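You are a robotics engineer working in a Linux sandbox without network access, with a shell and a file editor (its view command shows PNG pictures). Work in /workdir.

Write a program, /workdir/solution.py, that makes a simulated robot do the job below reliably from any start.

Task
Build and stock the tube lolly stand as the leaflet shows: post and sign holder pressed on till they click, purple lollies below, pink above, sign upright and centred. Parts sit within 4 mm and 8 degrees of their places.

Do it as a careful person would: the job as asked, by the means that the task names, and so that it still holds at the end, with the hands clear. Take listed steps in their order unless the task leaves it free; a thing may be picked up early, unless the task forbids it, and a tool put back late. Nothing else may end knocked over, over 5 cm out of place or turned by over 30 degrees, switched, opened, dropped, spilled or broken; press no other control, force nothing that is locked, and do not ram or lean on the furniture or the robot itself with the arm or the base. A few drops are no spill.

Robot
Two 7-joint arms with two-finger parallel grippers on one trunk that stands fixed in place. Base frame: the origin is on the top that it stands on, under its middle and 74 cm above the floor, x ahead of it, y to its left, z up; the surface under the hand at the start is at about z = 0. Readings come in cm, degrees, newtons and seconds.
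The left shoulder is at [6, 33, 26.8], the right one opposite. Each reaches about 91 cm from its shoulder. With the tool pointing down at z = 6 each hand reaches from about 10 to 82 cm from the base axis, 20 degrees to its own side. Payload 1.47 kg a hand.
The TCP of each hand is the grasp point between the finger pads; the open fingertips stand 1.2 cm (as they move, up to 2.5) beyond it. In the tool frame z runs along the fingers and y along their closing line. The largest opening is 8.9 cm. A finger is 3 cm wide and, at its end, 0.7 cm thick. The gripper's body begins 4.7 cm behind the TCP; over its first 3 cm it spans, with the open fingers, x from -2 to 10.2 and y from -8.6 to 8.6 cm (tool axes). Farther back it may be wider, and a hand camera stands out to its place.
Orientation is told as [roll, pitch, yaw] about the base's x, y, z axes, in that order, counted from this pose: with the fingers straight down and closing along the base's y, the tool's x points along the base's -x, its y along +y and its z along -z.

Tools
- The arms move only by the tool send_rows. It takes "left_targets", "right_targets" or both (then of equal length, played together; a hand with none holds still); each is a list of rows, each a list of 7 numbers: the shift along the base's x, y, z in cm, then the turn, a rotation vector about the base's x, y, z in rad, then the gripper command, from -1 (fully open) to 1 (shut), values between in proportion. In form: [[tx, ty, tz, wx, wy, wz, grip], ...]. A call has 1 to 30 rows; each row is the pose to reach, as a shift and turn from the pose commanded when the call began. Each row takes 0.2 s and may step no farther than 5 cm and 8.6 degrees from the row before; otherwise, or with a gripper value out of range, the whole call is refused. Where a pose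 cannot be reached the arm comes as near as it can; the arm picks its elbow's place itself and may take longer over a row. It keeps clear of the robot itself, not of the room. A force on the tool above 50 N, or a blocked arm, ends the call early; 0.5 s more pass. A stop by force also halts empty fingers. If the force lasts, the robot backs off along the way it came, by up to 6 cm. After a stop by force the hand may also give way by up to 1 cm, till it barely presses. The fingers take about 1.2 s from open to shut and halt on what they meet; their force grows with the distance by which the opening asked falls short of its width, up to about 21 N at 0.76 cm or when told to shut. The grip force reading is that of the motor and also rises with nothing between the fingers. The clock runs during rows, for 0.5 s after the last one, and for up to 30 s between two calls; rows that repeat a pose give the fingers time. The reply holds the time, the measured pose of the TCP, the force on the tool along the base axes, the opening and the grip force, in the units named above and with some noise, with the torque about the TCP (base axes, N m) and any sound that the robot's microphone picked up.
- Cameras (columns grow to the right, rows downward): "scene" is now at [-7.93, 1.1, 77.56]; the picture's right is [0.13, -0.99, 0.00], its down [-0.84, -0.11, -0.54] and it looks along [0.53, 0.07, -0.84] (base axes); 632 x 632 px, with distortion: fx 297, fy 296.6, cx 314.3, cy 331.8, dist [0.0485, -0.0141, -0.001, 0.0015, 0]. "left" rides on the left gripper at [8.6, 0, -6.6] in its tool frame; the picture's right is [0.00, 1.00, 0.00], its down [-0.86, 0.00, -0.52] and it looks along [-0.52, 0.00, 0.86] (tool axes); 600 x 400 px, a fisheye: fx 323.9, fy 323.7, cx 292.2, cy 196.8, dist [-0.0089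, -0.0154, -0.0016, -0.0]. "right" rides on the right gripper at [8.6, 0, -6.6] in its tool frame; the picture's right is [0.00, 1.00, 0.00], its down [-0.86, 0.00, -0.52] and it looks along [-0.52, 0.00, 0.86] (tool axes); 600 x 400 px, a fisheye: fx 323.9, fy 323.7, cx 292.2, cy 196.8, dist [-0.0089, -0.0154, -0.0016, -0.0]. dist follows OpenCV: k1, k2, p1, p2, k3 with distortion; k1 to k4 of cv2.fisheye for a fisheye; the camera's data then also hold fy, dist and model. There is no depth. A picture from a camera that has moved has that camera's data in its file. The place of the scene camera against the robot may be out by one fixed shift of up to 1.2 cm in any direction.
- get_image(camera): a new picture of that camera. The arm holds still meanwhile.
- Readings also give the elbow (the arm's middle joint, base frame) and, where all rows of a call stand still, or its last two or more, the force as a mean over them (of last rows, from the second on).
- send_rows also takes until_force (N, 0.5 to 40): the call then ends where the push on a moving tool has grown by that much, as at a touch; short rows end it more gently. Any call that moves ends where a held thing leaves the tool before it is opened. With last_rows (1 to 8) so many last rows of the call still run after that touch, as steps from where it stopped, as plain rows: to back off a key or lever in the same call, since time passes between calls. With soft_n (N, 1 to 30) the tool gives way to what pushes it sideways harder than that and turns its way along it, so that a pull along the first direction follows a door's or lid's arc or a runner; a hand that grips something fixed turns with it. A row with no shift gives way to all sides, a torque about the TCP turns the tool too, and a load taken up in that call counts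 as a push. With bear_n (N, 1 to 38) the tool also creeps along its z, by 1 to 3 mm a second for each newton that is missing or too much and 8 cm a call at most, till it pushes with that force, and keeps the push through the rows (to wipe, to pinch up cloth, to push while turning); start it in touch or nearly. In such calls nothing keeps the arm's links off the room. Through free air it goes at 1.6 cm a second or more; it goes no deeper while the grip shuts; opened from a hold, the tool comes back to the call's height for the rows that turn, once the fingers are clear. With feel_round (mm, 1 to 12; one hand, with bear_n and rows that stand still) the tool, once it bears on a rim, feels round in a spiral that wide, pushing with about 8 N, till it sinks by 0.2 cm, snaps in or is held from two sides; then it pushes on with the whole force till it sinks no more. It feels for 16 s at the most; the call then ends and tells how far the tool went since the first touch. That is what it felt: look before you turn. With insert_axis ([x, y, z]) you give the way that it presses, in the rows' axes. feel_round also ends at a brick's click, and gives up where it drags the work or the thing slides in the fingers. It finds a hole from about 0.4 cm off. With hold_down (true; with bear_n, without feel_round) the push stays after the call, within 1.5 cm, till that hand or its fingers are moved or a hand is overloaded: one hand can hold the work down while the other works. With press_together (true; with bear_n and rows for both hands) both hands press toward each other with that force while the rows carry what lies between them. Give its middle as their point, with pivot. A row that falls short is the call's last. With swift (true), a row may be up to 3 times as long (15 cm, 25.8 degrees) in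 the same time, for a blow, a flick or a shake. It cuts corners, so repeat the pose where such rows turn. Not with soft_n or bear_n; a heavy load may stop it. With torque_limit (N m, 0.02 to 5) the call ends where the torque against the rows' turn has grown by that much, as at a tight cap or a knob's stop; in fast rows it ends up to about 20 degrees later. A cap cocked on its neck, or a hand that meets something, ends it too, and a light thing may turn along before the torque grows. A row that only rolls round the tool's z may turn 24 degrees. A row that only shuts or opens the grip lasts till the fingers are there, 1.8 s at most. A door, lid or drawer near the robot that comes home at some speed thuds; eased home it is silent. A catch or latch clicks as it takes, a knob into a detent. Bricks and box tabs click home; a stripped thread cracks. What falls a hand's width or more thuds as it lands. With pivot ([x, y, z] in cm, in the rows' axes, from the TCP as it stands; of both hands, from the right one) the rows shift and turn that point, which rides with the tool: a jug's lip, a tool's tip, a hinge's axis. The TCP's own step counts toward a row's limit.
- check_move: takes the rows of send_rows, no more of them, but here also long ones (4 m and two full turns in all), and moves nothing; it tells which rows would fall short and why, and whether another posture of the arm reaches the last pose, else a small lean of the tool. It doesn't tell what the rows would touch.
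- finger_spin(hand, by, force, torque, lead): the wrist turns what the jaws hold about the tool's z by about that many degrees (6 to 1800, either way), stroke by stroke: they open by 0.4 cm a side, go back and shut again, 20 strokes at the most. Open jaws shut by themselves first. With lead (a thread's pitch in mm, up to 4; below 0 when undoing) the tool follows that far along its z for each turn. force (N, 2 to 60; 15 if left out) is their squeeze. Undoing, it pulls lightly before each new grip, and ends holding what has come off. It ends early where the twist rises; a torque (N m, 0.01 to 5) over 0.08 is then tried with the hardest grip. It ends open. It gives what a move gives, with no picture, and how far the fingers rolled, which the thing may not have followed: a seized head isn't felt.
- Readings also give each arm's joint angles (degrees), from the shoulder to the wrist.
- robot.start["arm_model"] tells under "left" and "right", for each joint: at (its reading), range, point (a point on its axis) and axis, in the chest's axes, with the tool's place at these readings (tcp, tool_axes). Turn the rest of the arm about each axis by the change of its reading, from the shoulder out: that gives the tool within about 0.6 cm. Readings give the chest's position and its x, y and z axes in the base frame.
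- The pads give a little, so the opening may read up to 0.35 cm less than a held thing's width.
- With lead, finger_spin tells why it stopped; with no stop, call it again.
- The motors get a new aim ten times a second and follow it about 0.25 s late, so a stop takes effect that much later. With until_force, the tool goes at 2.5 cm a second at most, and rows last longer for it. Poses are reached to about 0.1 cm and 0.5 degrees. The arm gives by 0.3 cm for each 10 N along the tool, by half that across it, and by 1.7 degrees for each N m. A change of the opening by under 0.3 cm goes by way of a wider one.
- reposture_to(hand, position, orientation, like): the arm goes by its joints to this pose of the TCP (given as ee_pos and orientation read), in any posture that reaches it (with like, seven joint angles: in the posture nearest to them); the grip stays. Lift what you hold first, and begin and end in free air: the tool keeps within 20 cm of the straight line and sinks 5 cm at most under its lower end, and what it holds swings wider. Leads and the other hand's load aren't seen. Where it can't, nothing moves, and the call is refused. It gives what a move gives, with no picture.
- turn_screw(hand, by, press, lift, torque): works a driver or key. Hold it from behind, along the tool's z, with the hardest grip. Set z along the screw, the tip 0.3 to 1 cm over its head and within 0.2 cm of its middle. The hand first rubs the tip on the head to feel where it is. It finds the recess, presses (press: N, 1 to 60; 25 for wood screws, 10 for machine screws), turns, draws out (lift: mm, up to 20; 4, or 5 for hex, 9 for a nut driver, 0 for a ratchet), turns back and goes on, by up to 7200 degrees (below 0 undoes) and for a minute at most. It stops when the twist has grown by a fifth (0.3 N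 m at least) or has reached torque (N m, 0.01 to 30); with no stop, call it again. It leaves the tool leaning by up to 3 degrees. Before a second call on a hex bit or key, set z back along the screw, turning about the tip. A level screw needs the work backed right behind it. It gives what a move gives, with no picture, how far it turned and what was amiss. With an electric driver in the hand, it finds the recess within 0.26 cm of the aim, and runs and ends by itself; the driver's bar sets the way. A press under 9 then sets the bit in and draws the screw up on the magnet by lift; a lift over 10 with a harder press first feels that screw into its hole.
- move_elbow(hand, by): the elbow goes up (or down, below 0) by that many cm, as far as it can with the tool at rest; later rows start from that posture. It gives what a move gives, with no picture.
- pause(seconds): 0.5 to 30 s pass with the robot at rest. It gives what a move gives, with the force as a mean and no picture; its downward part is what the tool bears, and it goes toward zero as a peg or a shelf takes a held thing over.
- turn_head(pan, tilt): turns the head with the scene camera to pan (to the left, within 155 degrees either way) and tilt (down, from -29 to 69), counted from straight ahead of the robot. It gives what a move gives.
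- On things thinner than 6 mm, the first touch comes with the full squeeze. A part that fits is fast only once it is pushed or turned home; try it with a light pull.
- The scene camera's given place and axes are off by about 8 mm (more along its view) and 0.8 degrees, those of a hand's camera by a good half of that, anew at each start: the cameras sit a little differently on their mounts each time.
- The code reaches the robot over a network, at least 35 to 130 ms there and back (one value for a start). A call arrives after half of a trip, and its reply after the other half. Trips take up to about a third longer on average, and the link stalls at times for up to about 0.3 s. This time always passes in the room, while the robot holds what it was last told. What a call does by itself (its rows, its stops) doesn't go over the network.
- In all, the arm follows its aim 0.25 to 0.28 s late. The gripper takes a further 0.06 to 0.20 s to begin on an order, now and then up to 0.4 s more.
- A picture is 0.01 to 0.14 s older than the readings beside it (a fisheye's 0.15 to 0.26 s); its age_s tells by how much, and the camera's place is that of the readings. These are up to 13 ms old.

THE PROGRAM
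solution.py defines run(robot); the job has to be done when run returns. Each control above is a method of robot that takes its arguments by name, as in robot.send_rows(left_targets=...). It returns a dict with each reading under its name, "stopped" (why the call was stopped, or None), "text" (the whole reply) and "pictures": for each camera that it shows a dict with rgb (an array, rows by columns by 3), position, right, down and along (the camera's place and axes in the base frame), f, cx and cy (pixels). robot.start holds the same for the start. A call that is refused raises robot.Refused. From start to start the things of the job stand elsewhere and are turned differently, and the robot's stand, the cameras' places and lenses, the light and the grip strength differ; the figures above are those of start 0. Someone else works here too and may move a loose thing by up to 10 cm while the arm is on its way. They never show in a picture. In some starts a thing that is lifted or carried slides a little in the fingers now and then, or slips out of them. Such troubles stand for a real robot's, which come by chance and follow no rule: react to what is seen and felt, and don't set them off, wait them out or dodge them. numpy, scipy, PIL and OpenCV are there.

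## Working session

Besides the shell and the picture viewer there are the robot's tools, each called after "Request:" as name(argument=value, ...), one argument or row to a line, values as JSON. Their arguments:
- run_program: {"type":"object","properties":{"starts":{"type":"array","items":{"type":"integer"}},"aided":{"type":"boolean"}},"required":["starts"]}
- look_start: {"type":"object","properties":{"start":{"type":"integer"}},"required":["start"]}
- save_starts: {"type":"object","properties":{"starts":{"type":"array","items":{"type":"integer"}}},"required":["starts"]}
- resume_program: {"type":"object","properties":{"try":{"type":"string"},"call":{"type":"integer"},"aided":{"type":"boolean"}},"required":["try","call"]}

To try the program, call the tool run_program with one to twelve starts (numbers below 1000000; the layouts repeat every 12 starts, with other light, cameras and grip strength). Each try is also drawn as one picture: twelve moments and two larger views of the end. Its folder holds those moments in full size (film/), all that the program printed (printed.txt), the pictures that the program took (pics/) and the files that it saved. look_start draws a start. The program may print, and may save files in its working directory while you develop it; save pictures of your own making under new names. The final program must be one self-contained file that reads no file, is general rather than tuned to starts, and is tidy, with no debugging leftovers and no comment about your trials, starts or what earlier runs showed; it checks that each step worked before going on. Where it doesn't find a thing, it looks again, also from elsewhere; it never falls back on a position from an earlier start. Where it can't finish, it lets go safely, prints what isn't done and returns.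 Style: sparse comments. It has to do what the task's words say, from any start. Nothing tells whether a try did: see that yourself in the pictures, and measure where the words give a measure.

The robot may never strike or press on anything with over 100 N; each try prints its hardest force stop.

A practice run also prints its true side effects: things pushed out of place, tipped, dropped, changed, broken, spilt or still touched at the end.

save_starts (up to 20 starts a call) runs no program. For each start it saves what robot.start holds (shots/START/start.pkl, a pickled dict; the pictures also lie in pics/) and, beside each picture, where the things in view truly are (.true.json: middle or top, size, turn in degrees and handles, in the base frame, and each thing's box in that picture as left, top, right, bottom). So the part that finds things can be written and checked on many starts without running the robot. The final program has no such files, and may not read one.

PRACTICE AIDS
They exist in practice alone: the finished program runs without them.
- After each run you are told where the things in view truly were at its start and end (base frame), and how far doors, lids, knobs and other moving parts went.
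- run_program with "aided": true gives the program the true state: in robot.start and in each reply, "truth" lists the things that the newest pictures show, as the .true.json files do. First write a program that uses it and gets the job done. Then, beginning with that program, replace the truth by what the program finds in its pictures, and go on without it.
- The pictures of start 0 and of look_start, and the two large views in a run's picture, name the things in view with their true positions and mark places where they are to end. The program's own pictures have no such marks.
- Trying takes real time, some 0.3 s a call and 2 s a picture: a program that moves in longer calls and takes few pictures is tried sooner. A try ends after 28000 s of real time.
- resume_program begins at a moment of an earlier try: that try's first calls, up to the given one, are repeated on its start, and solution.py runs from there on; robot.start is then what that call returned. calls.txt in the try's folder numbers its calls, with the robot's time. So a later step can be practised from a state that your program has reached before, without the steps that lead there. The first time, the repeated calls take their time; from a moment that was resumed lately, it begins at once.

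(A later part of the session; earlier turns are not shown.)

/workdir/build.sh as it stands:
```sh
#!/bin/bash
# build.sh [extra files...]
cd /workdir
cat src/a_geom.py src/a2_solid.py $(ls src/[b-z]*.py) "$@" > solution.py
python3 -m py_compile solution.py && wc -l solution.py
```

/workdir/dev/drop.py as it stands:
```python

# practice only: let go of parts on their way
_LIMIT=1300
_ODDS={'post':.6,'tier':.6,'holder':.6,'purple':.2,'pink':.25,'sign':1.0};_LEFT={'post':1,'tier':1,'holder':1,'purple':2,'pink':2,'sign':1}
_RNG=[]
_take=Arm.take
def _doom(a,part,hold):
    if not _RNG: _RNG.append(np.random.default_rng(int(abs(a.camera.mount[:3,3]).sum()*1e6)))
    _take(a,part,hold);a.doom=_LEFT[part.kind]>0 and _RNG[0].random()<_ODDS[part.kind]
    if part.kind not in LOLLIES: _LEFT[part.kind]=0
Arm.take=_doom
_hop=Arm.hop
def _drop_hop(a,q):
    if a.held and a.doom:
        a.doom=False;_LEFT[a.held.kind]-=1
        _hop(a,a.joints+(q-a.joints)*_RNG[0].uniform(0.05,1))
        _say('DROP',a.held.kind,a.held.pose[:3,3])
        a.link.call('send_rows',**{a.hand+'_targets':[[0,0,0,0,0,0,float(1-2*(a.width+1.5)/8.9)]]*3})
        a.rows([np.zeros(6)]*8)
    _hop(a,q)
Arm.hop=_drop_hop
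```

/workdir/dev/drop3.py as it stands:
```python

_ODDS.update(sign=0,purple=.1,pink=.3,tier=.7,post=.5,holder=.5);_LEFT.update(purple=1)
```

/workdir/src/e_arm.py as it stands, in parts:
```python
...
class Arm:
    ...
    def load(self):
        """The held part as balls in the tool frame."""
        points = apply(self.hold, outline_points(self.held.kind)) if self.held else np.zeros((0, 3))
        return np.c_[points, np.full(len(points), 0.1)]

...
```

View /workdir/runs/064_start162/film.png

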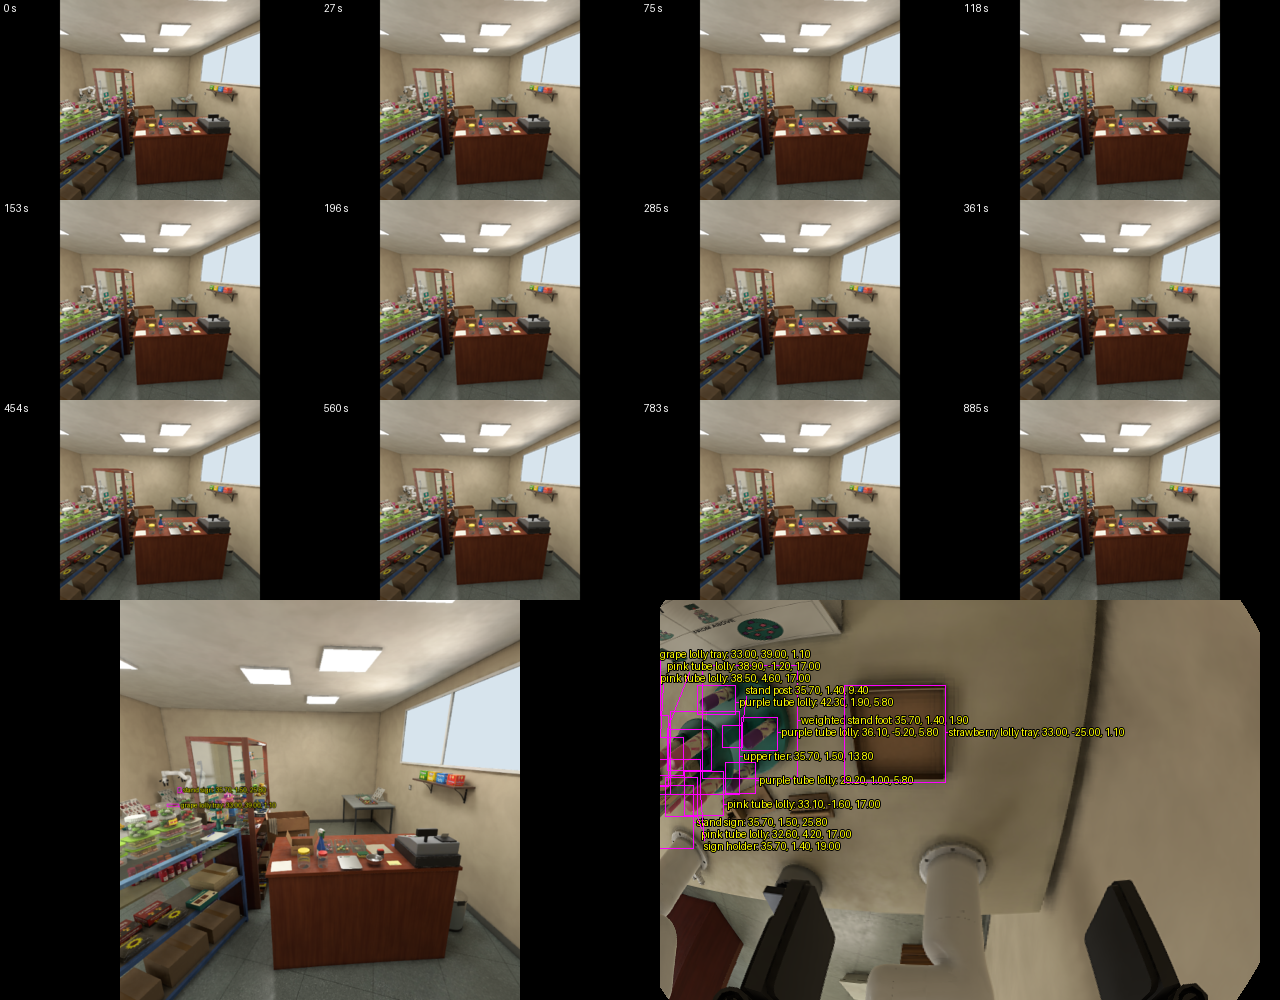

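```bash
cd /workdir && cat > /tmp/q.py <<'E'
import glob,json,numpy as np,cv2,sys
ims=[]
for d in sorted(glob.glob('/workdir/runs/%s_*'%sys.argv[1])):
    best=None
    for f in sorted(glob.glob(d+'/pics/*.json'))[-22:-12]:
        c=json.load(open(f))
        if 'along' not in c: continue
        if best is None or c['along'][2]>=best[0]-0.05: best=(max(c['along'][2],best[0] if best else -1),f)
    im=cv2.imread(best[1].replace('.json','.png'))[:,130:470].copy();cv2.putText(im,d[-3:],(5,20),0,.7,(0,255,255),2);ims.append(im)
cv2.imwrite('/tmp/ends.png',cv2.resize(np.vstack([np.hstack(ims[:6]),np.hstack(ims[6:])]),None,fx=.8,fy=.8,interpolation=cv2.INTER_AREA))
E
python3 /tmp/q.py 064; ./build.sh dev/rec.py dev/drop.py dev/drop3.py
```

```text
2125 solution.py
```

View /tmp/ends.png

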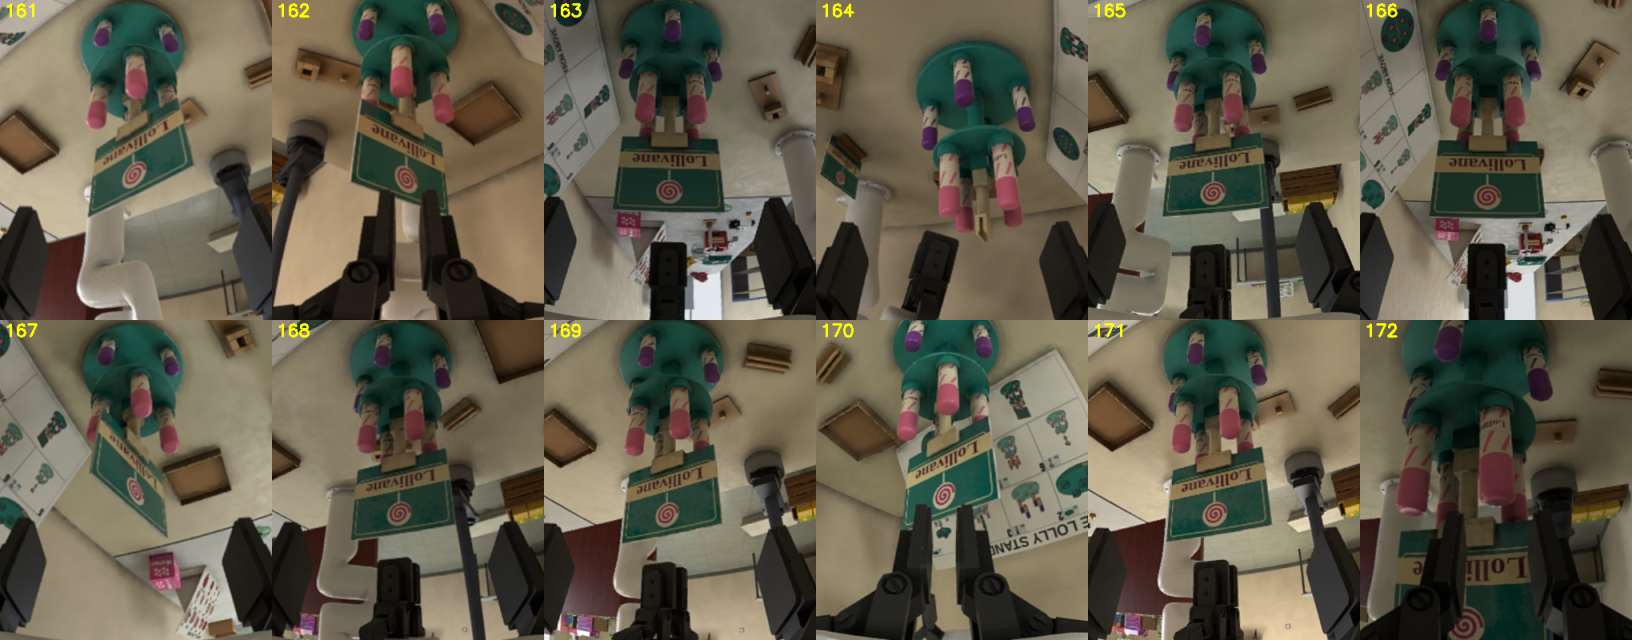

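Request:
run_program(
  starts=[173,174,175,176,177,178,179,180],
  aided=true,
)

```text
start 173: the program ran to its end; ended at 1597 s after 756 calls; force stops 0; side effects: none; picture: runs/065_start173/film.png
truly, at the start (base frame, cm): weighted stand foot middle [37.4, 5.3, 1.9], turned -82.0 degrees; upper tier middle [25.0, 24.3, 1.2], turned -92.0 degrees; stand sign middle [21.2, -15.0, 5.1], turned -91.0 degrees; purple tube lolly middle [46.1, 28.6, 4.0], turned 133.0 degrees; purple tube lolly middle [8.8, 19.1, 4.0], turned -125.0 degrees; purple tube lolly middle [42.2, 22.3, 4.0], turned -62.0 degrees; purple tube lolly middle [34.3, 21.3, 4.0], turned 108.0 degrees; pink tube lolly middle [40.1, -9.1, 4.0], turned -176.0 degrees; pink tube lolly middle [34.5, -7.7, 4.0], turned 3.0 degrees; pink tube lolly middle [23.3, -3.9, 4.0], turned 44.0 degrees; pink tube lolly middle [25.2, -35.9, 4.0], turned -159.0 degrees; stand post middle [17.8, 10.2, 8.2], turned -77.0 degrees; sign holder middle [10.4, -5.2, 3.9], turned -163.0 degrees; leaflet middle [59.7, 9.2, 13.3], turned -91.0 degrees; grape lolly tray middle [33.0, 39.0, 1.1], turned -90.0 degrees; parts block middle [18.6, 6.8, 1.3], turned -77.0 degrees
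truly, at the end (base frame, cm): weighted stand foot middle [37.4, 5.3, 1.9], turned -82.0 degrees; upper tier middle [37.5, 5.3, 13.8], turned -83.0 degrees; stand sign middle [37.5, 5.5, 25.8], turned -82.0 degrees; purple tube lolly middle [44.0, 6.2, 5.8], turned 36.0 degrees; purple tube lolly middle [38.4, -1.2, 5.8], turned -87.0 degrees; purple tube lolly middle [30.9, 4.4, 5.8], turned -159.0 degrees; purple tube lolly middle [36.5, 11.9, 5.8], turned 85.0 degrees; pink tube lolly middle [40.0, 8.6, 17.0], turned -172.0 degrees; pink tube lolly middle [40.7, 2.8, 17.0], turned 67.0 degrees; pink tube lolly middle [35.0, 2.1, 17.0], turned -8.0 degrees; pink tube lolly middle [34.2, 7.9, 17.0], turned 14.0 degrees; stand post middle [37.4, 5.3, 9.4], turned -82.0 degrees; sign holder middle [37.5, 5.3, 19.0], turned -82.0 degrees; grape lolly tray middle [33.0, 39.0, 1.1], turned -90.0 degrees; strawberry lolly tray middle [33.0, -25.0, 1.1], turned -90.0 degrees; leaflet middle [59.7, 9.2, 13.3], turned -91.0 degrees
Setback: the tier slipped out of the fingers.
Setback: the pink slipped out of the fingers.
Setback: the pink slipped out of the fingers.
Setback: the pink part is not where it was.
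The stand is built and stocked.
calls 757, real 1401 s, cpu 378 s

start 174: the program ran to its end; ended at 1862 s after 894 calls; force stops 0; side effects: none; picture: runs/065_start174/film.png
truly, at the start (base frame, cm): weighted stand foot middle [35.7, 1.4, 1.9], turned 94.0 degrees; upper tier middle [35.9, 19.0, 1.2], turned -86.0 degrees; stand sign middle [19.9, -8.0, 5.1], turned -85.0 degrees; purple tube lolly middle [25.0, 27.0, 4.0], turned 69.0 degrees; purple tube lolly middle [13.2, 25.9, 4.0], turned -121.0 degrees; purple tube lolly middle [45.0, 31.3, 4.0], turned 2.0 degrees; purple tube lolly middle [20.5, 42.7, 4.0], turned 96.0 degrees; pink tube lolly middle [22.9, -19.1, 4.0], turned -123.0 degrees; pink tube lolly middle [44.1, -14.5, 4.0], turned -27.0 degrees; pink tube lolly middle [49.3, -31.6, 4.0], turned 40.0 degrees; pink tube lolly middle [10.8, -2.9, 4.0], turned -123.0 degrees; stand post middle [18.9, 9.7, 8.2], turned -71.0 degrees; sign holder middle [23.2, 17.9, 3.9], turned -82.0 degrees; leaflet middle [58.5, 3.2, 13.3], turned -92.0 degrees; grape lolly tray middle [33.0, 39.0, 1.1], turned -90.0 degrees; sign rest middle [19.9, -8.0, 1.0], turned -85.0 degrees
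truly, at the end (base frame, cm): weighted stand foot middle [35.7, 1.4, 1.9], turned 94.0 degrees; upper tier middle [35.7, 1.4, 13.8], turned 94.0 degrees; stand sign middle [19.9, -8.0, 5.1], turned -85.0 degrees; purple tube lolly middle [29.2, 0.9, 5.8], turned 13.0 degrees; purple tube lolly middle [36.1, -5.2, 5.8], turned -162.0 degrees; purple tube lolly middle [35.3, 8.0, 5.8], turned -39.0 degrees; purple tube lolly middle [42.3, 1.8, 5.8], turned 10.0 degrees; pink tube lolly middle [38.8, -1.3, 17.0], turned -134.0 degrees; pink tube lolly middle [32.7, 4.1, 17.0], turned 177.0 degrees; pink tube lolly middle [33.0, -1.7, 17.0], turned 74.0 degrees; pink tube lolly middle [6.7, -26.3, 1.1], turned 83.0 degrees; stand post middle [35.7, 1.4, 9.4], turned -86.0 degrees; sign holder middle [35.7, 1.4, 19.0], turned -86.0 degrees; grape lolly tray middle [33.0, 39.0, 1.1], turned -90.0 degrees; strawberry lolly tray middle [33.0, -25.0, 1.1], turned -90.0 degrees
Setback: the holder slipped out of the fingers.
Setback: the pink slipped out of the fingers.
Setback: the pink slipped out of the fingers.
Setback: the pink slipped out of the fingers.
Setback: no way was found to grasp the pink part.
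Setback: no way was found to grasp the pink part.
Setback: the pink part is not where it was.
Setback: no way was found to grasp the pink part.
Setback: no way was found to grasp the pink part.
Setback: no way was found to grasp the pink part.
Setback: no way was found to grasp the pink part.
Not done: pink, sign, centring the sign
calls 895, real 1709 s, cpu 586 s

start 175: the program ran to its end; ended at 1151 s after 609 calls; force stops 0; side effects: none; picture: runs/065_start175/film.png
truly, at the start (base frame, cm): weighted stand foot middle [39.5, 4.4, 1.9], turned -3.0 degrees; upper tier middle [38.0, 22.4, 1.2], turned 177.0 degrees; stand sign middle [13.3, 2.7, 5.1], turned -98.0 degrees; purple tube lolly middle [39.2, 38.0, 4.4], turned 35.0 degrees; purple tube lolly middle [51.6, 37.8, 4.0], turned 59.0 degrees; purple tube lolly middle [9.9, 25.6, 4.0], turned -162.0 degrees; purple tube lolly middle [32.0, 54.0, 4.0], turned -80.0 degrees; pink tube lolly middle [20.8, -11.9, 4.0], turned 109.0 degrees; pink tube lolly middle [27.2, 1.0, 4.0], turned 80.0 degrees; pink tube lolly middle [14.9, -13.5, 4.0], turned -56.0 degrees; pink tube lolly middle [27.4, -12.5, 4.0], turned -94.0 degrees; stand post middle [16.8, 20.1, 8.2], turned -60.0 degrees; sign holder middle [24.3, 8.5, 1.7], turned -58.0 degrees; grape lolly tray middle [35.8, 39.4, 1.1], turned -91.0 degrees; leaflet middle [61.0, 4.2, 13.3], turned -90.0 degrees; strawberry lolly tray middle [33.0, -25.0, 1.1], turned -90.0 degrees
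truly, at the end (base frame, cm): weighted stand foot middle [39.5, 4.4, 1.9], turned -3.0 degrees; upper tier middle [39.5, 4.4, 13.8], turned -4.0 degrees; stand sign middle [39.5, 4.4, 25.8], turned -3.0 degrees; purple tube lolly middle [32.9, 4.7, 5.8], turned 62.0 degrees; purple tube lolly middle [46.1, 4.1, 5.8], turned -96.0 degrees; purple tube lolly middle [39.2, -2.2, 5.8], turned -149.0 degrees; purple tube lolly middle [39.8, 11.1, 5.8], turned -143.0 degrees; pink tube lolly middle [36.8, 7.5, 17.0], turned 34.0 degrees; pink tube lolly middle [36.4, 1.7, 17.0], turned 90.0 degrees; pink tube lolly middle [42.5, 7.1, 17.0], turned 76.0 degrees; pink tube lolly middle [42.2, 1.3, 17.0], turned -160.0 degrees; stand post middle [39.5, 4.4, 9.4], turned -3.0 degrees; sign holder middle [39.5, 4.4, 19.0], turned 176.0 degrees; grape lolly tray middle [35.8, 39.4, 1.1], turned -91.0 degrees; strawberry lolly tray middle [33.0, -25.0, 1.1], turned -90.0 degrees
Setback: the purple slipped out of the fingers.
Setback: the tier slipped out of the fingers.
Setback: the holder slipped out of the fingers.
The stand is built and stocked.
calls 610, real 758 s, cpu 105 s

start 176: the program ran to its end; ended at 1130 s after 567 calls; force stops 0; side effects: none; picture: runs/065_start176/film.png
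truly, at the start (base frame, cm): weighted stand foot middle [39.3, -5.7, 1.9], turned -86.0 degrees; upper tier middle [13.4, 19.2, 1.2], turned -12.0 degrees; stand sign middle [11.6, -14.1, 5.1], turned -86.0 degrees; purple tube lolly middle [42.3, 7.1, 4.0], turned 139.0 degrees; purple tube lolly middle [51.9, 38.3, 4.0], turned 41.0 degrees; purple tube lolly middle [44.1, 14.4, 4.0], turned 100.0 degrees; purple tube lolly middle [37.1, 7.5, 4.0], turned -16.0 degrees; pink tube lolly middle [24.9, -11.7, 4.0], turned -74.0 degrees; pink tube lolly middle [32.8, -22.7, 4.0], turned -56.0 degrees; pink tube lolly middle [37.1, -51.0, 4.0], turned -114.0 degrees; pink tube lolly middle [21.8, -38.3, 4.0], turned -151.0 degrees; stand post middle [20.1, 6.1, 8.2], turned -129.0 degrees; sign holder middle [22.5, -17.7, 3.9], turned -73.0 degrees; leaflet middle [61.4, -8.1, 13.3], turned -91.0 degrees; strawberry lolly tray middle [33.0, -35.0, 1.1], turned -90.0 degrees; grape lolly tray middle [33.0, 29.0, 1.1], turned -90.0 degrees
truly, at the end (base frame, cm): weighted stand foot middle [39.3, -5.7, 1.9], turned -86.0 degrees; upper tier middle [39.3, -5.7, 13.8], turned 94.0 degrees; stand sign middle [39.3, -5.5, 25.8], turned 94.0 degrees; purple tube lolly middle [39.7, -12.2, 5.8], turned 128.0 degrees; purple tube lolly middle [32.8, -6.2, 5.8], turned -61.0 degrees; purple tube lolly middle [38.8, 0.9, 5.8], turned 88.0 degrees; purple tube lolly middle [45.9, -5.3, 5.8], turned -28.0 degrees; pink tube lolly middle [36.2, -3.0, 17.0], turned -175.0 degrees; pink tube lolly middle [36.6, -8.8, 17.0], turned -31.0 degrees; pink tube lolly middle [42.4, -8.4, 17.0], turned -125.0 degrees; pink tube lolly middle [42.0, -2.6, 17.0], turned 114.0 degrees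; stand post middle [39.3, -5.7, 9.4], turned -86.0 degrees; sign holder middle [39.3, -5.7, 19.0], turned -87.0 degrees; strawberry lolly tray middle [33.0, -35.0, 1.1], turned -90.0 degrees; grape lolly tray middle [33.0, 29.0, 1.1], turned -90.0 degrees; leaflet middle [61.4, -8.1, 13.3], turned -91.0 degrees
Setback: the holder slipped out of the fingers.
Setback: the pink slipped out of the fingers.
The stand is built and stocked.
calls 568, real 712 s, cpu 99 s

start 177: the program ran to its end; ended at 2218 s after 788 calls; force stops 0; side effects: none; picture: runs/065_start177/film.png
truly, at the start (base frame, cm): weighted stand foot middle [33.6, 3.1, 1.9], turned -90.0 degrees; upper tier middle [15.6, 17.6, 1.2], turned -59.0 degrees; stand sign middle [16.0, -13.9, 5.1], turned -76.0 degrees; purple tube lolly middle [28.3, 44.9, 4.0], turned 146.0 degrees; purple tube lolly middle [16.4, 36.4, 4.0], turned -135.0 degrees; purple tube lolly middle [8.1, 43.8, 4.0], turned 160.0 degrees; purple tube lolly middle [27.0, 22.1, 4.0], turned -43.0 degrees; pink tube lolly middle [20.1, -4.1, 4.0], turned -31.0 degrees; pink tube lolly middle [24.1, -17.3, 4.0], turned 42.0 degrees; pink tube lolly middle [4.7, -15.8, 4.0], turned -3.0 degrees; pink tube lolly middle [29.2, -33.9, 4.4], turned 150.0 degrees; stand post middle [13.0, 4.2, 8.2], turned -90.0 degrees; sign holder middle [29.4, -15.8, 3.9], turned 163.0 degrees; leaflet middle [55.6, -1.6, 13.3], turned -89.0 degrees; grape lolly tray middle [28.0, 34.0, 1.1], turned -90.0 degrees; strawberry lolly tray middle [34.5, -34.0, 1.1], turned -120.0 degrees
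truly, at the end (base frame, cm): weighted stand foot middle [33.6, 3.1, 1.9], turned -90.0 degrees; upper tier middle [15.6, 17.6, 1.2], turned -59.0 degrees; stand sign middle [16.0, -13.9, 5.1], turned -76.0 degrees; purple tube lolly middle [33.6, 9.7, 5.8], turned 26.0 degrees; purple tube lolly middle [27.1, 3.1, 5.8], turned 152.0 degrees; purple tube lolly middle [33.6, -3.5, 5.8], turned 82.0 degrees; purple tube lolly middle [46.0, 30.1, 4.0], turned -27.0 degrees; pink tube lolly middle [20.1, -4.1, 4.0], turned -31.0 degrees; pink tube lolly middle [24.1, -17.3, 4.0], turned 42.0 degrees; pink tube lolly middle [4.7, -15.8, 4.0], turned -3.0 degrees; pink tube lolly middle [29.2, -33.9, 4.4], turned 150.0 degrees; stand post middle [35.8, -1.3, 3.1], turned -118.0 degrees; sign holder middle [29.4, -15.8, 3.9], turned 163.0 degrees; strawberry lolly tray middle [34.5, -34.0, 1.1], turned -120.0 degrees; grape lolly tray middle [28.0, 34.0, 1.1], turned -90.0 degrees
Setback: the purple slipped out of the fingers.
Setback: the post slipped out of the fingers.
Setback: no way was found to grasp the post part.
Setback: no way was found to grasp the post part.
Setback: no way was found to grasp the post part.
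Setback: no way was found to grasp the post part.
Setback: no way was found to grasp the post part.
Setback: no way was found to grasp the post part.
Setback: no way was found to grasp the post part.
Setback: no way was found to grasp the post part.
Setback: no way was found to grasp the post part.
Setback: no way was found to grasp the post part.
Setback: no way was found to grasp the post part.
Setback: no way was found to grasp the post part.
Setback: no way was found to grasp the post part.
Not done: purple, post, tier, holder, pink, pink, pink, pink, sign, centring the sign
calls 789, real 2793 s, cpu 1420 s

start 178: the program ran to its end; ended at 1538 s after 741 calls; force stops 0; side effects: none; picture: runs/065_start178/film.png
truly, at the start (base frame, cm): weighted stand foot middle [40.5, 1.0, 1.9], turned 0.0 degrees; upper tier middle [36.4, 20.7, 1.2], turned -93.0 degrees; stand sign middle [21.9, -12.3, 5.1], turned -84.0 degrees; purple tube lolly middle [20.3, 27.3, 4.0], turned 2.0 degrees; purple tube lolly middle [25.9, 23.5, 4.0], turned -78.0 degrees; purple tube lolly middle [45.8, 37.4, 4.0], turned 176.0 degrees; purple tube lolly middle [22.8, 49.9, 4.0], turned 73.0 degrees; pink tube lolly middle [31.1, -17.7, 4.0], turned 175.0 degrees; pink tube lolly middle [44.0, -13.2, 4.0], turned 102.0 degrees; pink tube lolly middle [27.7, -6.3, 4.0], turned -20.0 degrees; pink tube lolly middle [44.5, -31.1, 4.0], turned -41.0 degrees; stand post middle [22.6, 9.7, 8.2], turned -109.0 degrees; sign holder middle [13.7, 18.4, 3.9], turned -149.0 degrees; grape lolly tray middle [33.0, 39.0, 1.1], turned -90.0 degrees; leaflet middle [61.4, 5.7, 13.3], turned -90.0 degrees; parts block middle [21.5, 6.4, 1.3], turned -109.0 degrees
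truly, at the end (base frame, cm): weighted stand foot middle [40.5, 1.0, 1.9], turned 0.0 degrees; upper tier middle [32.0, 24.0, 1.2], turned -125.0 degrees; stand sign middle [21.9, -12.3, 5.1], turned -84.0 degrees; purple tube lolly middle [40.5, -5.6, 5.8], turned -28.0 degrees; purple tube lolly middle [47.1, 1.0, 5.8], turned -122.0 degrees; purple tube lolly middle [33.9, 1.1, 5.8], turned 131.0 degrees; purple tube lolly middle [40.5, 7.6, 5.8], turned -24.0 degrees; pink tube lolly middle [31.1, -17.7, 4.0], turned 175.0 degrees; pink tube lolly middle [44.0, -13.2, 4.0], turned 102.0 degrees; pink tube lolly middle [27.7, -6.3, 4.0], turned -20.0 degrees; pink tube lolly middle [44.5, -31.1, 4.0], turned -41.0 degrees; stand post middle [40.5, 1.0, 9.4], turned 2.0 degrees; sign holder middle [13.7, 18.4, 3.9], turned -149.0 degrees; grape lolly tray middle [33.0, 39.0, 1.1], turned -90.0 degrees; strawberry lolly tray middle [33.9, -25.5, 1.1], turned -86.0 degrees
Setback: the post slipped out of the fingers.
Setback: the tier slipped out of the fingers.
Setback: no way was found to grasp the tier part.
Setback: no way was found to grasp the tier part.
Setback: no way was found to grasp the tier part.
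Setback: no way was found to grasp the tier part.
Setback: no way was found to grasp the tier part.
Setback: no way was found to grasp the tier part.
Setback: no way was found to grasp the tier part.
Setback: no way was found to grasp the tier part.
Setback: no way was found to grasp the tier part.
Setback: no way was found to grasp the tier part.
Setback: no way was found to grasp the tier part.
Setback: no way was found to grasp the tier part.
Setback: no way was found to grasp the tier part.
Not done: tier, holder, pink, pink, pink, pink, sign, centring the sign
calls 742, real 931 s, cpu 125 s

start 179: the program ran to its end; ended at 973 s after 322 calls; force stops 0; side effects: none; picture: runs/065_start179/film.png
truly, at the start (base frame, cm): weighted stand foot middle [35.3, 7.7, 1.9], turned -81.0 degrees; upper tier middle [14.6, 21.5, 1.2], turned 3.0 degrees; stand sign middle [23.2, -9.7, 5.1], turned -93.0 degrees; purple tube lolly middle [21.5, 40.1, 4.0], turned -33.0 degrees; purple tube lolly middle [34.6, 49.5, 4.0], turned -44.0 degrees; purple tube lolly middle [44.2, 20.9, 4.0], turned -128.0 degrees; purple tube lolly middle [33.1, 27.9, 4.0], turned -94.0 degrees; pink tube lolly middle [41.4, -16.4, 4.0], turned 129.0 degrees; pink tube lolly middle [41.4, -31.5, 4.4], turned -46.0 degrees; pink tube lolly middle [14.6, -19.5, 4.0], turned -55.0 degrees; pink tube lolly middle [29.7, -10.7, 4.0], turned 81.0 degrees; stand post middle [16.2, 9.1, 8.2], turned -84.0 degrees; sign holder middle [13.2, -10.4, 3.9], turned 172.0 degrees; leaflet middle [59.7, -1.0, 13.3], turned -94.0 degrees; grape lolly tray middle [33.0, 39.0, 1.1], turned -90.0 degrees; sign rest middle [23.2, -9.7, 1.0], turned -93.0 degrees
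truly, at the end (base frame, cm): weighted stand foot middle [35.3, 7.7, 1.9], turned -81.0 degrees; upper tier middle [14.6, 21.5, 1.2], turned 3.0 degrees; stand sign middle [20.4, -11.7, 5.1], turned -49.0 degrees; purple tube lolly middle [36.4, 1.1, 5.8], turned -102.0 degrees; purple tube lolly middle [28.9, 6.7, 5.8], turned 180.0 degrees; purple tube lolly middle [41.9, 8.7, 5.8], turned -120.0 degrees; purple tube lolly middle [34.3, 14.2, 5.8], turned -131.0 degrees; pink tube lolly middle [41.4, -16.4, 4.0], turned 129.0 degrees; pink tube lolly middle [41.4, -31.5, 4.4], turned -46.0 degrees; pink tube lolly middle [14.6, -19.5, 4.0], turned -55.0 degrees; pink tube lolly middle [29.7, -10.7, 4.0], turned 81.0 degrees; stand post middle [19.4, -5.1, 1.3], turned -59.0 degrees; sign holder middle [13.2, -10.4, 3.9], turned 172.0 degrees; strawberry lolly tray middle [36.4, -27.9, 1.1], turned -98.0 degrees; grape lolly tray middle [33.0, 39.0, 1.1], turned -90.0 degrees
Setback: the post slipped out of the fingers.
Not done: post, tier, holder, pink, pink, pink, pink, sign, centring the sign
calls 323, real 1122 s, cpu 416 s

start 180: the program ran to its end; ended at 2023 s after 1010 calls; force stops 0; side effects: none; picture: runs/065_start180/film.png
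truly, at the start (base frame, cm): weighted stand foot middle [36.8, -4.1, 1.9], turned 82.0 degrees; upper tier middle [35.0, 17.2, 1.2], turned 46.0 degrees; stand sign middle [20.5, -8.8, 5.1], turned -68.0 degrees; purple tube lolly middle [30.7, 51.3, 4.0], turned -66.0 degrees; purple tube lolly middle [48.6, 39.6, 4.0], turned -71.0 degrees; purple tube lolly middle [22.3, 19.3, 4.0], turned 115.0 degrees; purple tube lolly middle [46.8, 28.1, 4.0], turned 18.0 degrees; pink tube lolly middle [14.6, -18.0, 4.0], turned 124.0 degrees; pink tube lolly middle [31.0, -16.5, 4.0], turned 3.0 degrees; pink tube lolly middle [20.2, -16.9, 4.0], turned 93.0 degrees; pink tube lolly middle [37.7, -36.1, 4.0], turned -101.0 degrees; stand post middle [19.4, 11.4, 8.2], turned -108.0 degrees; sign holder middle [3.4, 17.2, 3.9], turned -92.0 degrees; grape lolly tray middle [33.0, 39.0, 1.1], turned -90.0 degrees; leaflet middle [59.6, 10.8, 13.3], turned -90.0 degrees; parts block middle [18.4, 8.1, 1.3], turned -108.0 degrees
truly, at the end (base frame, cm): weighted stand foot middle [36.8, -4.1, 1.9], turned 82.0 degrees; upper tier middle [36.8, -4.1, 13.8], turned 81.0 degrees; stand sign middle [36.7, -4.2, 25.8], turned 82.0 degrees; purple tube lolly middle [30.2, -3.2, 5.8], turned -149.0 degrees; purple tube lolly middle [37.7, 2.3, 5.8], turned -124.0 degrees; purple tube lolly middle [35.9, -10.6, 5.8], turned 122.0 degrees; purple tube lolly middle [43.4, -5.0, 5.8], turned 10.0 degrees; pink tube lolly middle [34.4, -0.9, 17.0], turned 71.0 degrees; pink tube lolly middle [39.2, -7.4, 17.0], turned 126.0 degrees; pink tube lolly middle [40.1, -1.7, 17.0], turned -124.0 degrees; pink tube lolly middle [33.5, -6.6, 17.0], turned -79.0 degrees; stand post middle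 [36.8, -4.1, 9.4], turned 81.0 degrees; sign holder middle [36.8, -4.1, 19.0], turned -97.0 degrees; grape lolly tray middle [33.0, 39.0, 1.1], turned -90.0 degrees; strawberry lolly tray middle [33.0, -25.0, 1.1], turned -90.0 degrees; leaflet middle [59.6, 10.8, 13.3], turned -90.0 degrees
Setback: the post slipped out of the fingers.
Setback: the post could not be found.
Setback: the tier slipped out of the fingers.
Setback: the holder slipped out of the fingers.
Setback: the fingers shut to 0.0 cm on the holder part.
Setback: the pink slipped out of the fingers.
Setback: the pink slipped out of the fingers.
Setback: the sign part is not where it was.
Setback: the sign part is not where it was.
The stand is built and stocked.
calls 1011, real 1392 s, cpu 216 s
```

```bash
cd /workdir && cp keep/v3.py solution.py; grep -c DROP runs/065_*/dev.txt
```

```text
runs/065_start173/dev.txt:3
runs/065_start174/dev.txt:3
runs/065_start175/dev.txt:1
runs/065_start176/dev.txt:2
runs/065_start177/dev.txt:2
runs/065_start178/dev.txt:2
runs/065_start179/dev.txt:1
runs/065_start180/dev.txt:5
```

```bash
cd /workdir; cmp solution.py keep/v3.py && echo same; ls runs | tail -12; ls src; wc -l src/*.py
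```

```text
same
064_start169
064_start170
064_start171
064_start172
065_start173
065_start174
065_start175
065_start176
065_start177
065_start178
065_start179
065_start180
a2_solid.py
a_geom.py
b_parts.py
c_vision.py
c_zsearch.py
d_motion.py
e_arm.py
f_plan.py
g_job.py
   114 src/a2_solid.py
    88 src/a_geom.py
    70 src/b_parts.py
   271 src/c_vision.py
   248 src/c_zsearch.py
   122 src/d_motion.py
   375 src/e_arm.py
   164 src/f_plan.py
   560 src/g_job.py
  2012 total
```

```bash
cd /workdir; for s in 174 177 178 179; do echo "== $s"; tail -25 runs/065_start$s/printed.txt | cut -c1-260; done
```

```text
== 174
Setback: the holder slipped out of the fingers.
Setback: the pink slipped out of the fingers.
Setback: the pink slipped out of the fingers.
Setback: the pink slipped out of the fingers.
Setback: no way was found to grasp the pink part.
Setback: no way was found to grasp the pink part.
Setback: the pink part is not where it was.
Setback: no way was found to grasp the pink part.
Setback: no way was found to grasp the pink part.
Setback: no way was found to grasp the pink part.
Setback: no way was found to grasp the pink part.
Not done: pink, sign, centring the sign
calls 895, real 1709 s, cpu 586 s
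== 177
Setback: the purple slipped out of the fingers.
Setback: the post slipped out of the fingers.
Setback: no way was found to grasp the post part.
Setback: no way was found to grasp the post part.
Setback: no way was found to grasp the post part.
Setback: no way was found to grasp the post part.
Setback: no way was found to grasp the post part.
Setback: no way was found to grasp the post part.
Setback: no way was found to grasp the post part.
Setback: no way was found to grasp the post part.
Setback: no way was found to grasp the post part.
Setback: no way was found to grasp the post part.
Setback: no way was found to grasp the post part.
Setback: no way was found to grasp the post part.
Setback: no way was found to grasp the post part.
Not done: purple, post, tier, holder, pink, pink, pink, pink, sign, centring the sign
calls 789, real 2793 s, cpu 1420 s
== 178
Setback: the post slipped out of the fingers.
Setback: the tier slipped out of the fingers.
Setback: no way was found to grasp the tier part.
Setback: no way was found to grasp the tier part.
Setback: no way was found to grasp the tier part.
Setback: no way was found to grasp the tier part.
Setback: no way was found to grasp the tier part.
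Setback: no way was found to grasp the tier part.
Setback: no way was found to grasp the tier part.
Setback: no way was found to grasp the tier part.
Setback: no way was found to grasp the tier part.
Setback: no way was found to grasp the tier part.
Setback: no way was found to grasp the tier part.
Setback: no way was found to grasp the tier part.
Setback: no way was found to grasp the tier part.
Not done: tier, holder, pink, pink, pink, pink, sign, centring the sign
calls 742, real 931 s, cpu 125 s
== 179
Setback: the post slipped out of the fingers.
Not done: post, tier, holder, pink, pink, pink, pink, sign, centring the sign
calls 323, real 1122 s, cpu 416 s
```

```bash
cd /workdir; ls runs/065_start179 | head -20; tail -70 runs/065_start179/dev.txt | cut -c1-240
```

```text
calls.txt
dev.txt
film
film.png
log.pkl
marks.pkl
pics
printed.txt
solution.py
  55 STOCK 10 views; edges [-52.   66.5  66. ] [array([ 0.07,  0.15, -0.13, -0.21,  0.07,  0.15]), array([ 0.02,  0.56,  0.09,  0.19, -0.39, -0.46])]
  55       post  [16.25  9.02  0.8 ] lean 0 err[ 0.05 -0.08 -0.05 -5.22  0.  ]
  55       missing [] empty 12
  55 PICK purple left [44.22 20.85  0.  ] lean 0 cost 0.1 pitch 0
  62    hover err[ 0.07 -0.01  0.    0.    0.  ] sup [0.9] n 91
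  65    picked True w 2.11
  71    base foot err[ 0.05  0.03  0.   -0.22  0.  ] sup [0.63 0.66] n1048 moved 0.00 0.0
  71    hold  err[0.03 0.03 0.07 0.   0.6 ] sup [0.82 0.57] n136 tip moved [-0.06 -0.06 -0.1 ] swing -0.5
  73    push True off [0.01 0.01 0.09] F [-0.3 -0.4  2.5]
  77    placed True seat err[-0.03  0.03  0.    0.    0.  ] sup [0.76 0.82] n175
  77 PICK purple left [34.58 49.41  0.  ] lean 0 cost 0.2 pitch 0
  84    hover err[ 0.02 -0.02  0.    0.    0.  ] sup [0.69] n 91
  87    picked True w 2.13
  93    base foot err[ 0.05  0.03  0.   -0.22  0.  ] sup [0.52 0.66] n875 moved 0.00 0.0
  93    hold  err[ 0.04  0.   -0.11  0.   -0.19] sup [0.7  0.78] n146 tip moved [-0.04 -0.04  0.04] swing -0.5
  97    push True off [-0.04 -0.08 -0.08] F [-0.9  0.6  3.7]
 101    placed True seat err[0.03 0.12 0.   0.   0.  ] sup [0.61 0.8 ] n168
 101 PICK purple left [33.04 27.91  0.  ] lean 0 cost 0.3 pitch 0
 109    hover err[-0.01  0.06  0.    0.    0.  ] sup [0.83] n 91
 112    picked True w 2.16
 118    base foot err[ 0.05  0.03  0.   -0.22  0.  ] sup [0.56 0.61] n876 moved 0.00 0.0
 118    hold  err[-0.04 -0.01  0.06  0.    0.46] sup [0.63 0.78] n141 tip moved [-0.03 -0.02 -0.06] swing -0.5
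 120    push True off [-0.04 -0.05  0.02] F [-2.   1.1  4.4]
 124    placed True seat err[0.04 0.05 0.   0.   0.  ] sup [0.46 0.84] n164
 124 PICK purple left [21.47 39.97  0.  ] lean 0 cost 1.9 pitch 15
 131    hover err[ 0.02 -0.08  0.    0.    0.  ] sup [0.9] n 89
 134    picked True w 2.12
 140    base foot err[ 0.05  0.03  0.   -0.22  0.  ] sup [0.59 0.54] n799 moved 0.00 0.0
 140    hold  err[ 0.09 -0.05  0.06  0.   -0.3 ] sup [0.82 0.87] n146 tip moved [-0.04 -0.01 -0.06] swing -0.8
 142    push True off [0.07 0.01 0.07] F [-1.6  0.   4.5]
 146    placed True seat err[-0.04  0.    0.    0.    0.  ] sup [0.62 0.79] n185
 146 PICK post left [16.25  9.02  0.8 ] lean 0 cost 0.2 pitch 0
 158    hover err[ 0.03 -0.04 -0.05  0.26  0.  ] sup [0.44 0.49 0.45] n 406
 161    picked True w 0.86
 163 DROP post [29.51  6.78 14.1 ]
 166   ! place the post slipped out of the fingers
 208 STOCK 19 views; edges [-52.   66.5  66. ] 
 208       post  [34.45 -1.63  1.26] lean 89 err[0.01 0.08 0.07 0.14 0.15]
 208       missing [] empty 8
 214 SHOVE True post [34.45 -1.63  1.26] -> [34.45 -1.63  1.26]
 226 SHOVE True post [34.45 -1.63  1.26] -> [31.5  -2.16  1.26]
 235 SHOVE True post [31.5  -2.16  1.26] -> [34.45 -1.63  1.26]
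 246 SHOVE True post [34.45 -1.63  1.26] -> [31.47 -2.16  1.26]
 258 SHOVE True post [31.47 -2.16  1.26] -> [34.39 -1.64  1.26]
 268 SHOVE True post [34.39 -1.64  1.26] -> [31.32 -2.19  1.26]
 277 SHOVE True post [31.32 -2.19  1.26] -> [34.23 -1.67  1.26]
 289 SHOVE True post [34.23 -1.67  1.26] -> [31.13 -2.22  1.26]
 298 SHOVE True post [31.13 -2.22  1.26] -> [25.27 -3.26  1.26]
 298 PICK post right [25.27 -3.26  1.26] lean 89 cost 15.3 pitch 30
 304    picked False w 1.55
 304 PICK post right [25.27 -3.26  1.26] lean 89 cost 21.3 pitch 30
 309    picked False w 1.55
 309 PICK post right [25.27 -3.26  1.26] lean 89 cost 27.3 pitch 30
 314    picked False w 1.55
 314 PICK post right [25.27 -3.26  1.26] lean 89 cost 33.3 pitch 30
 319    picked False w 1.55
```

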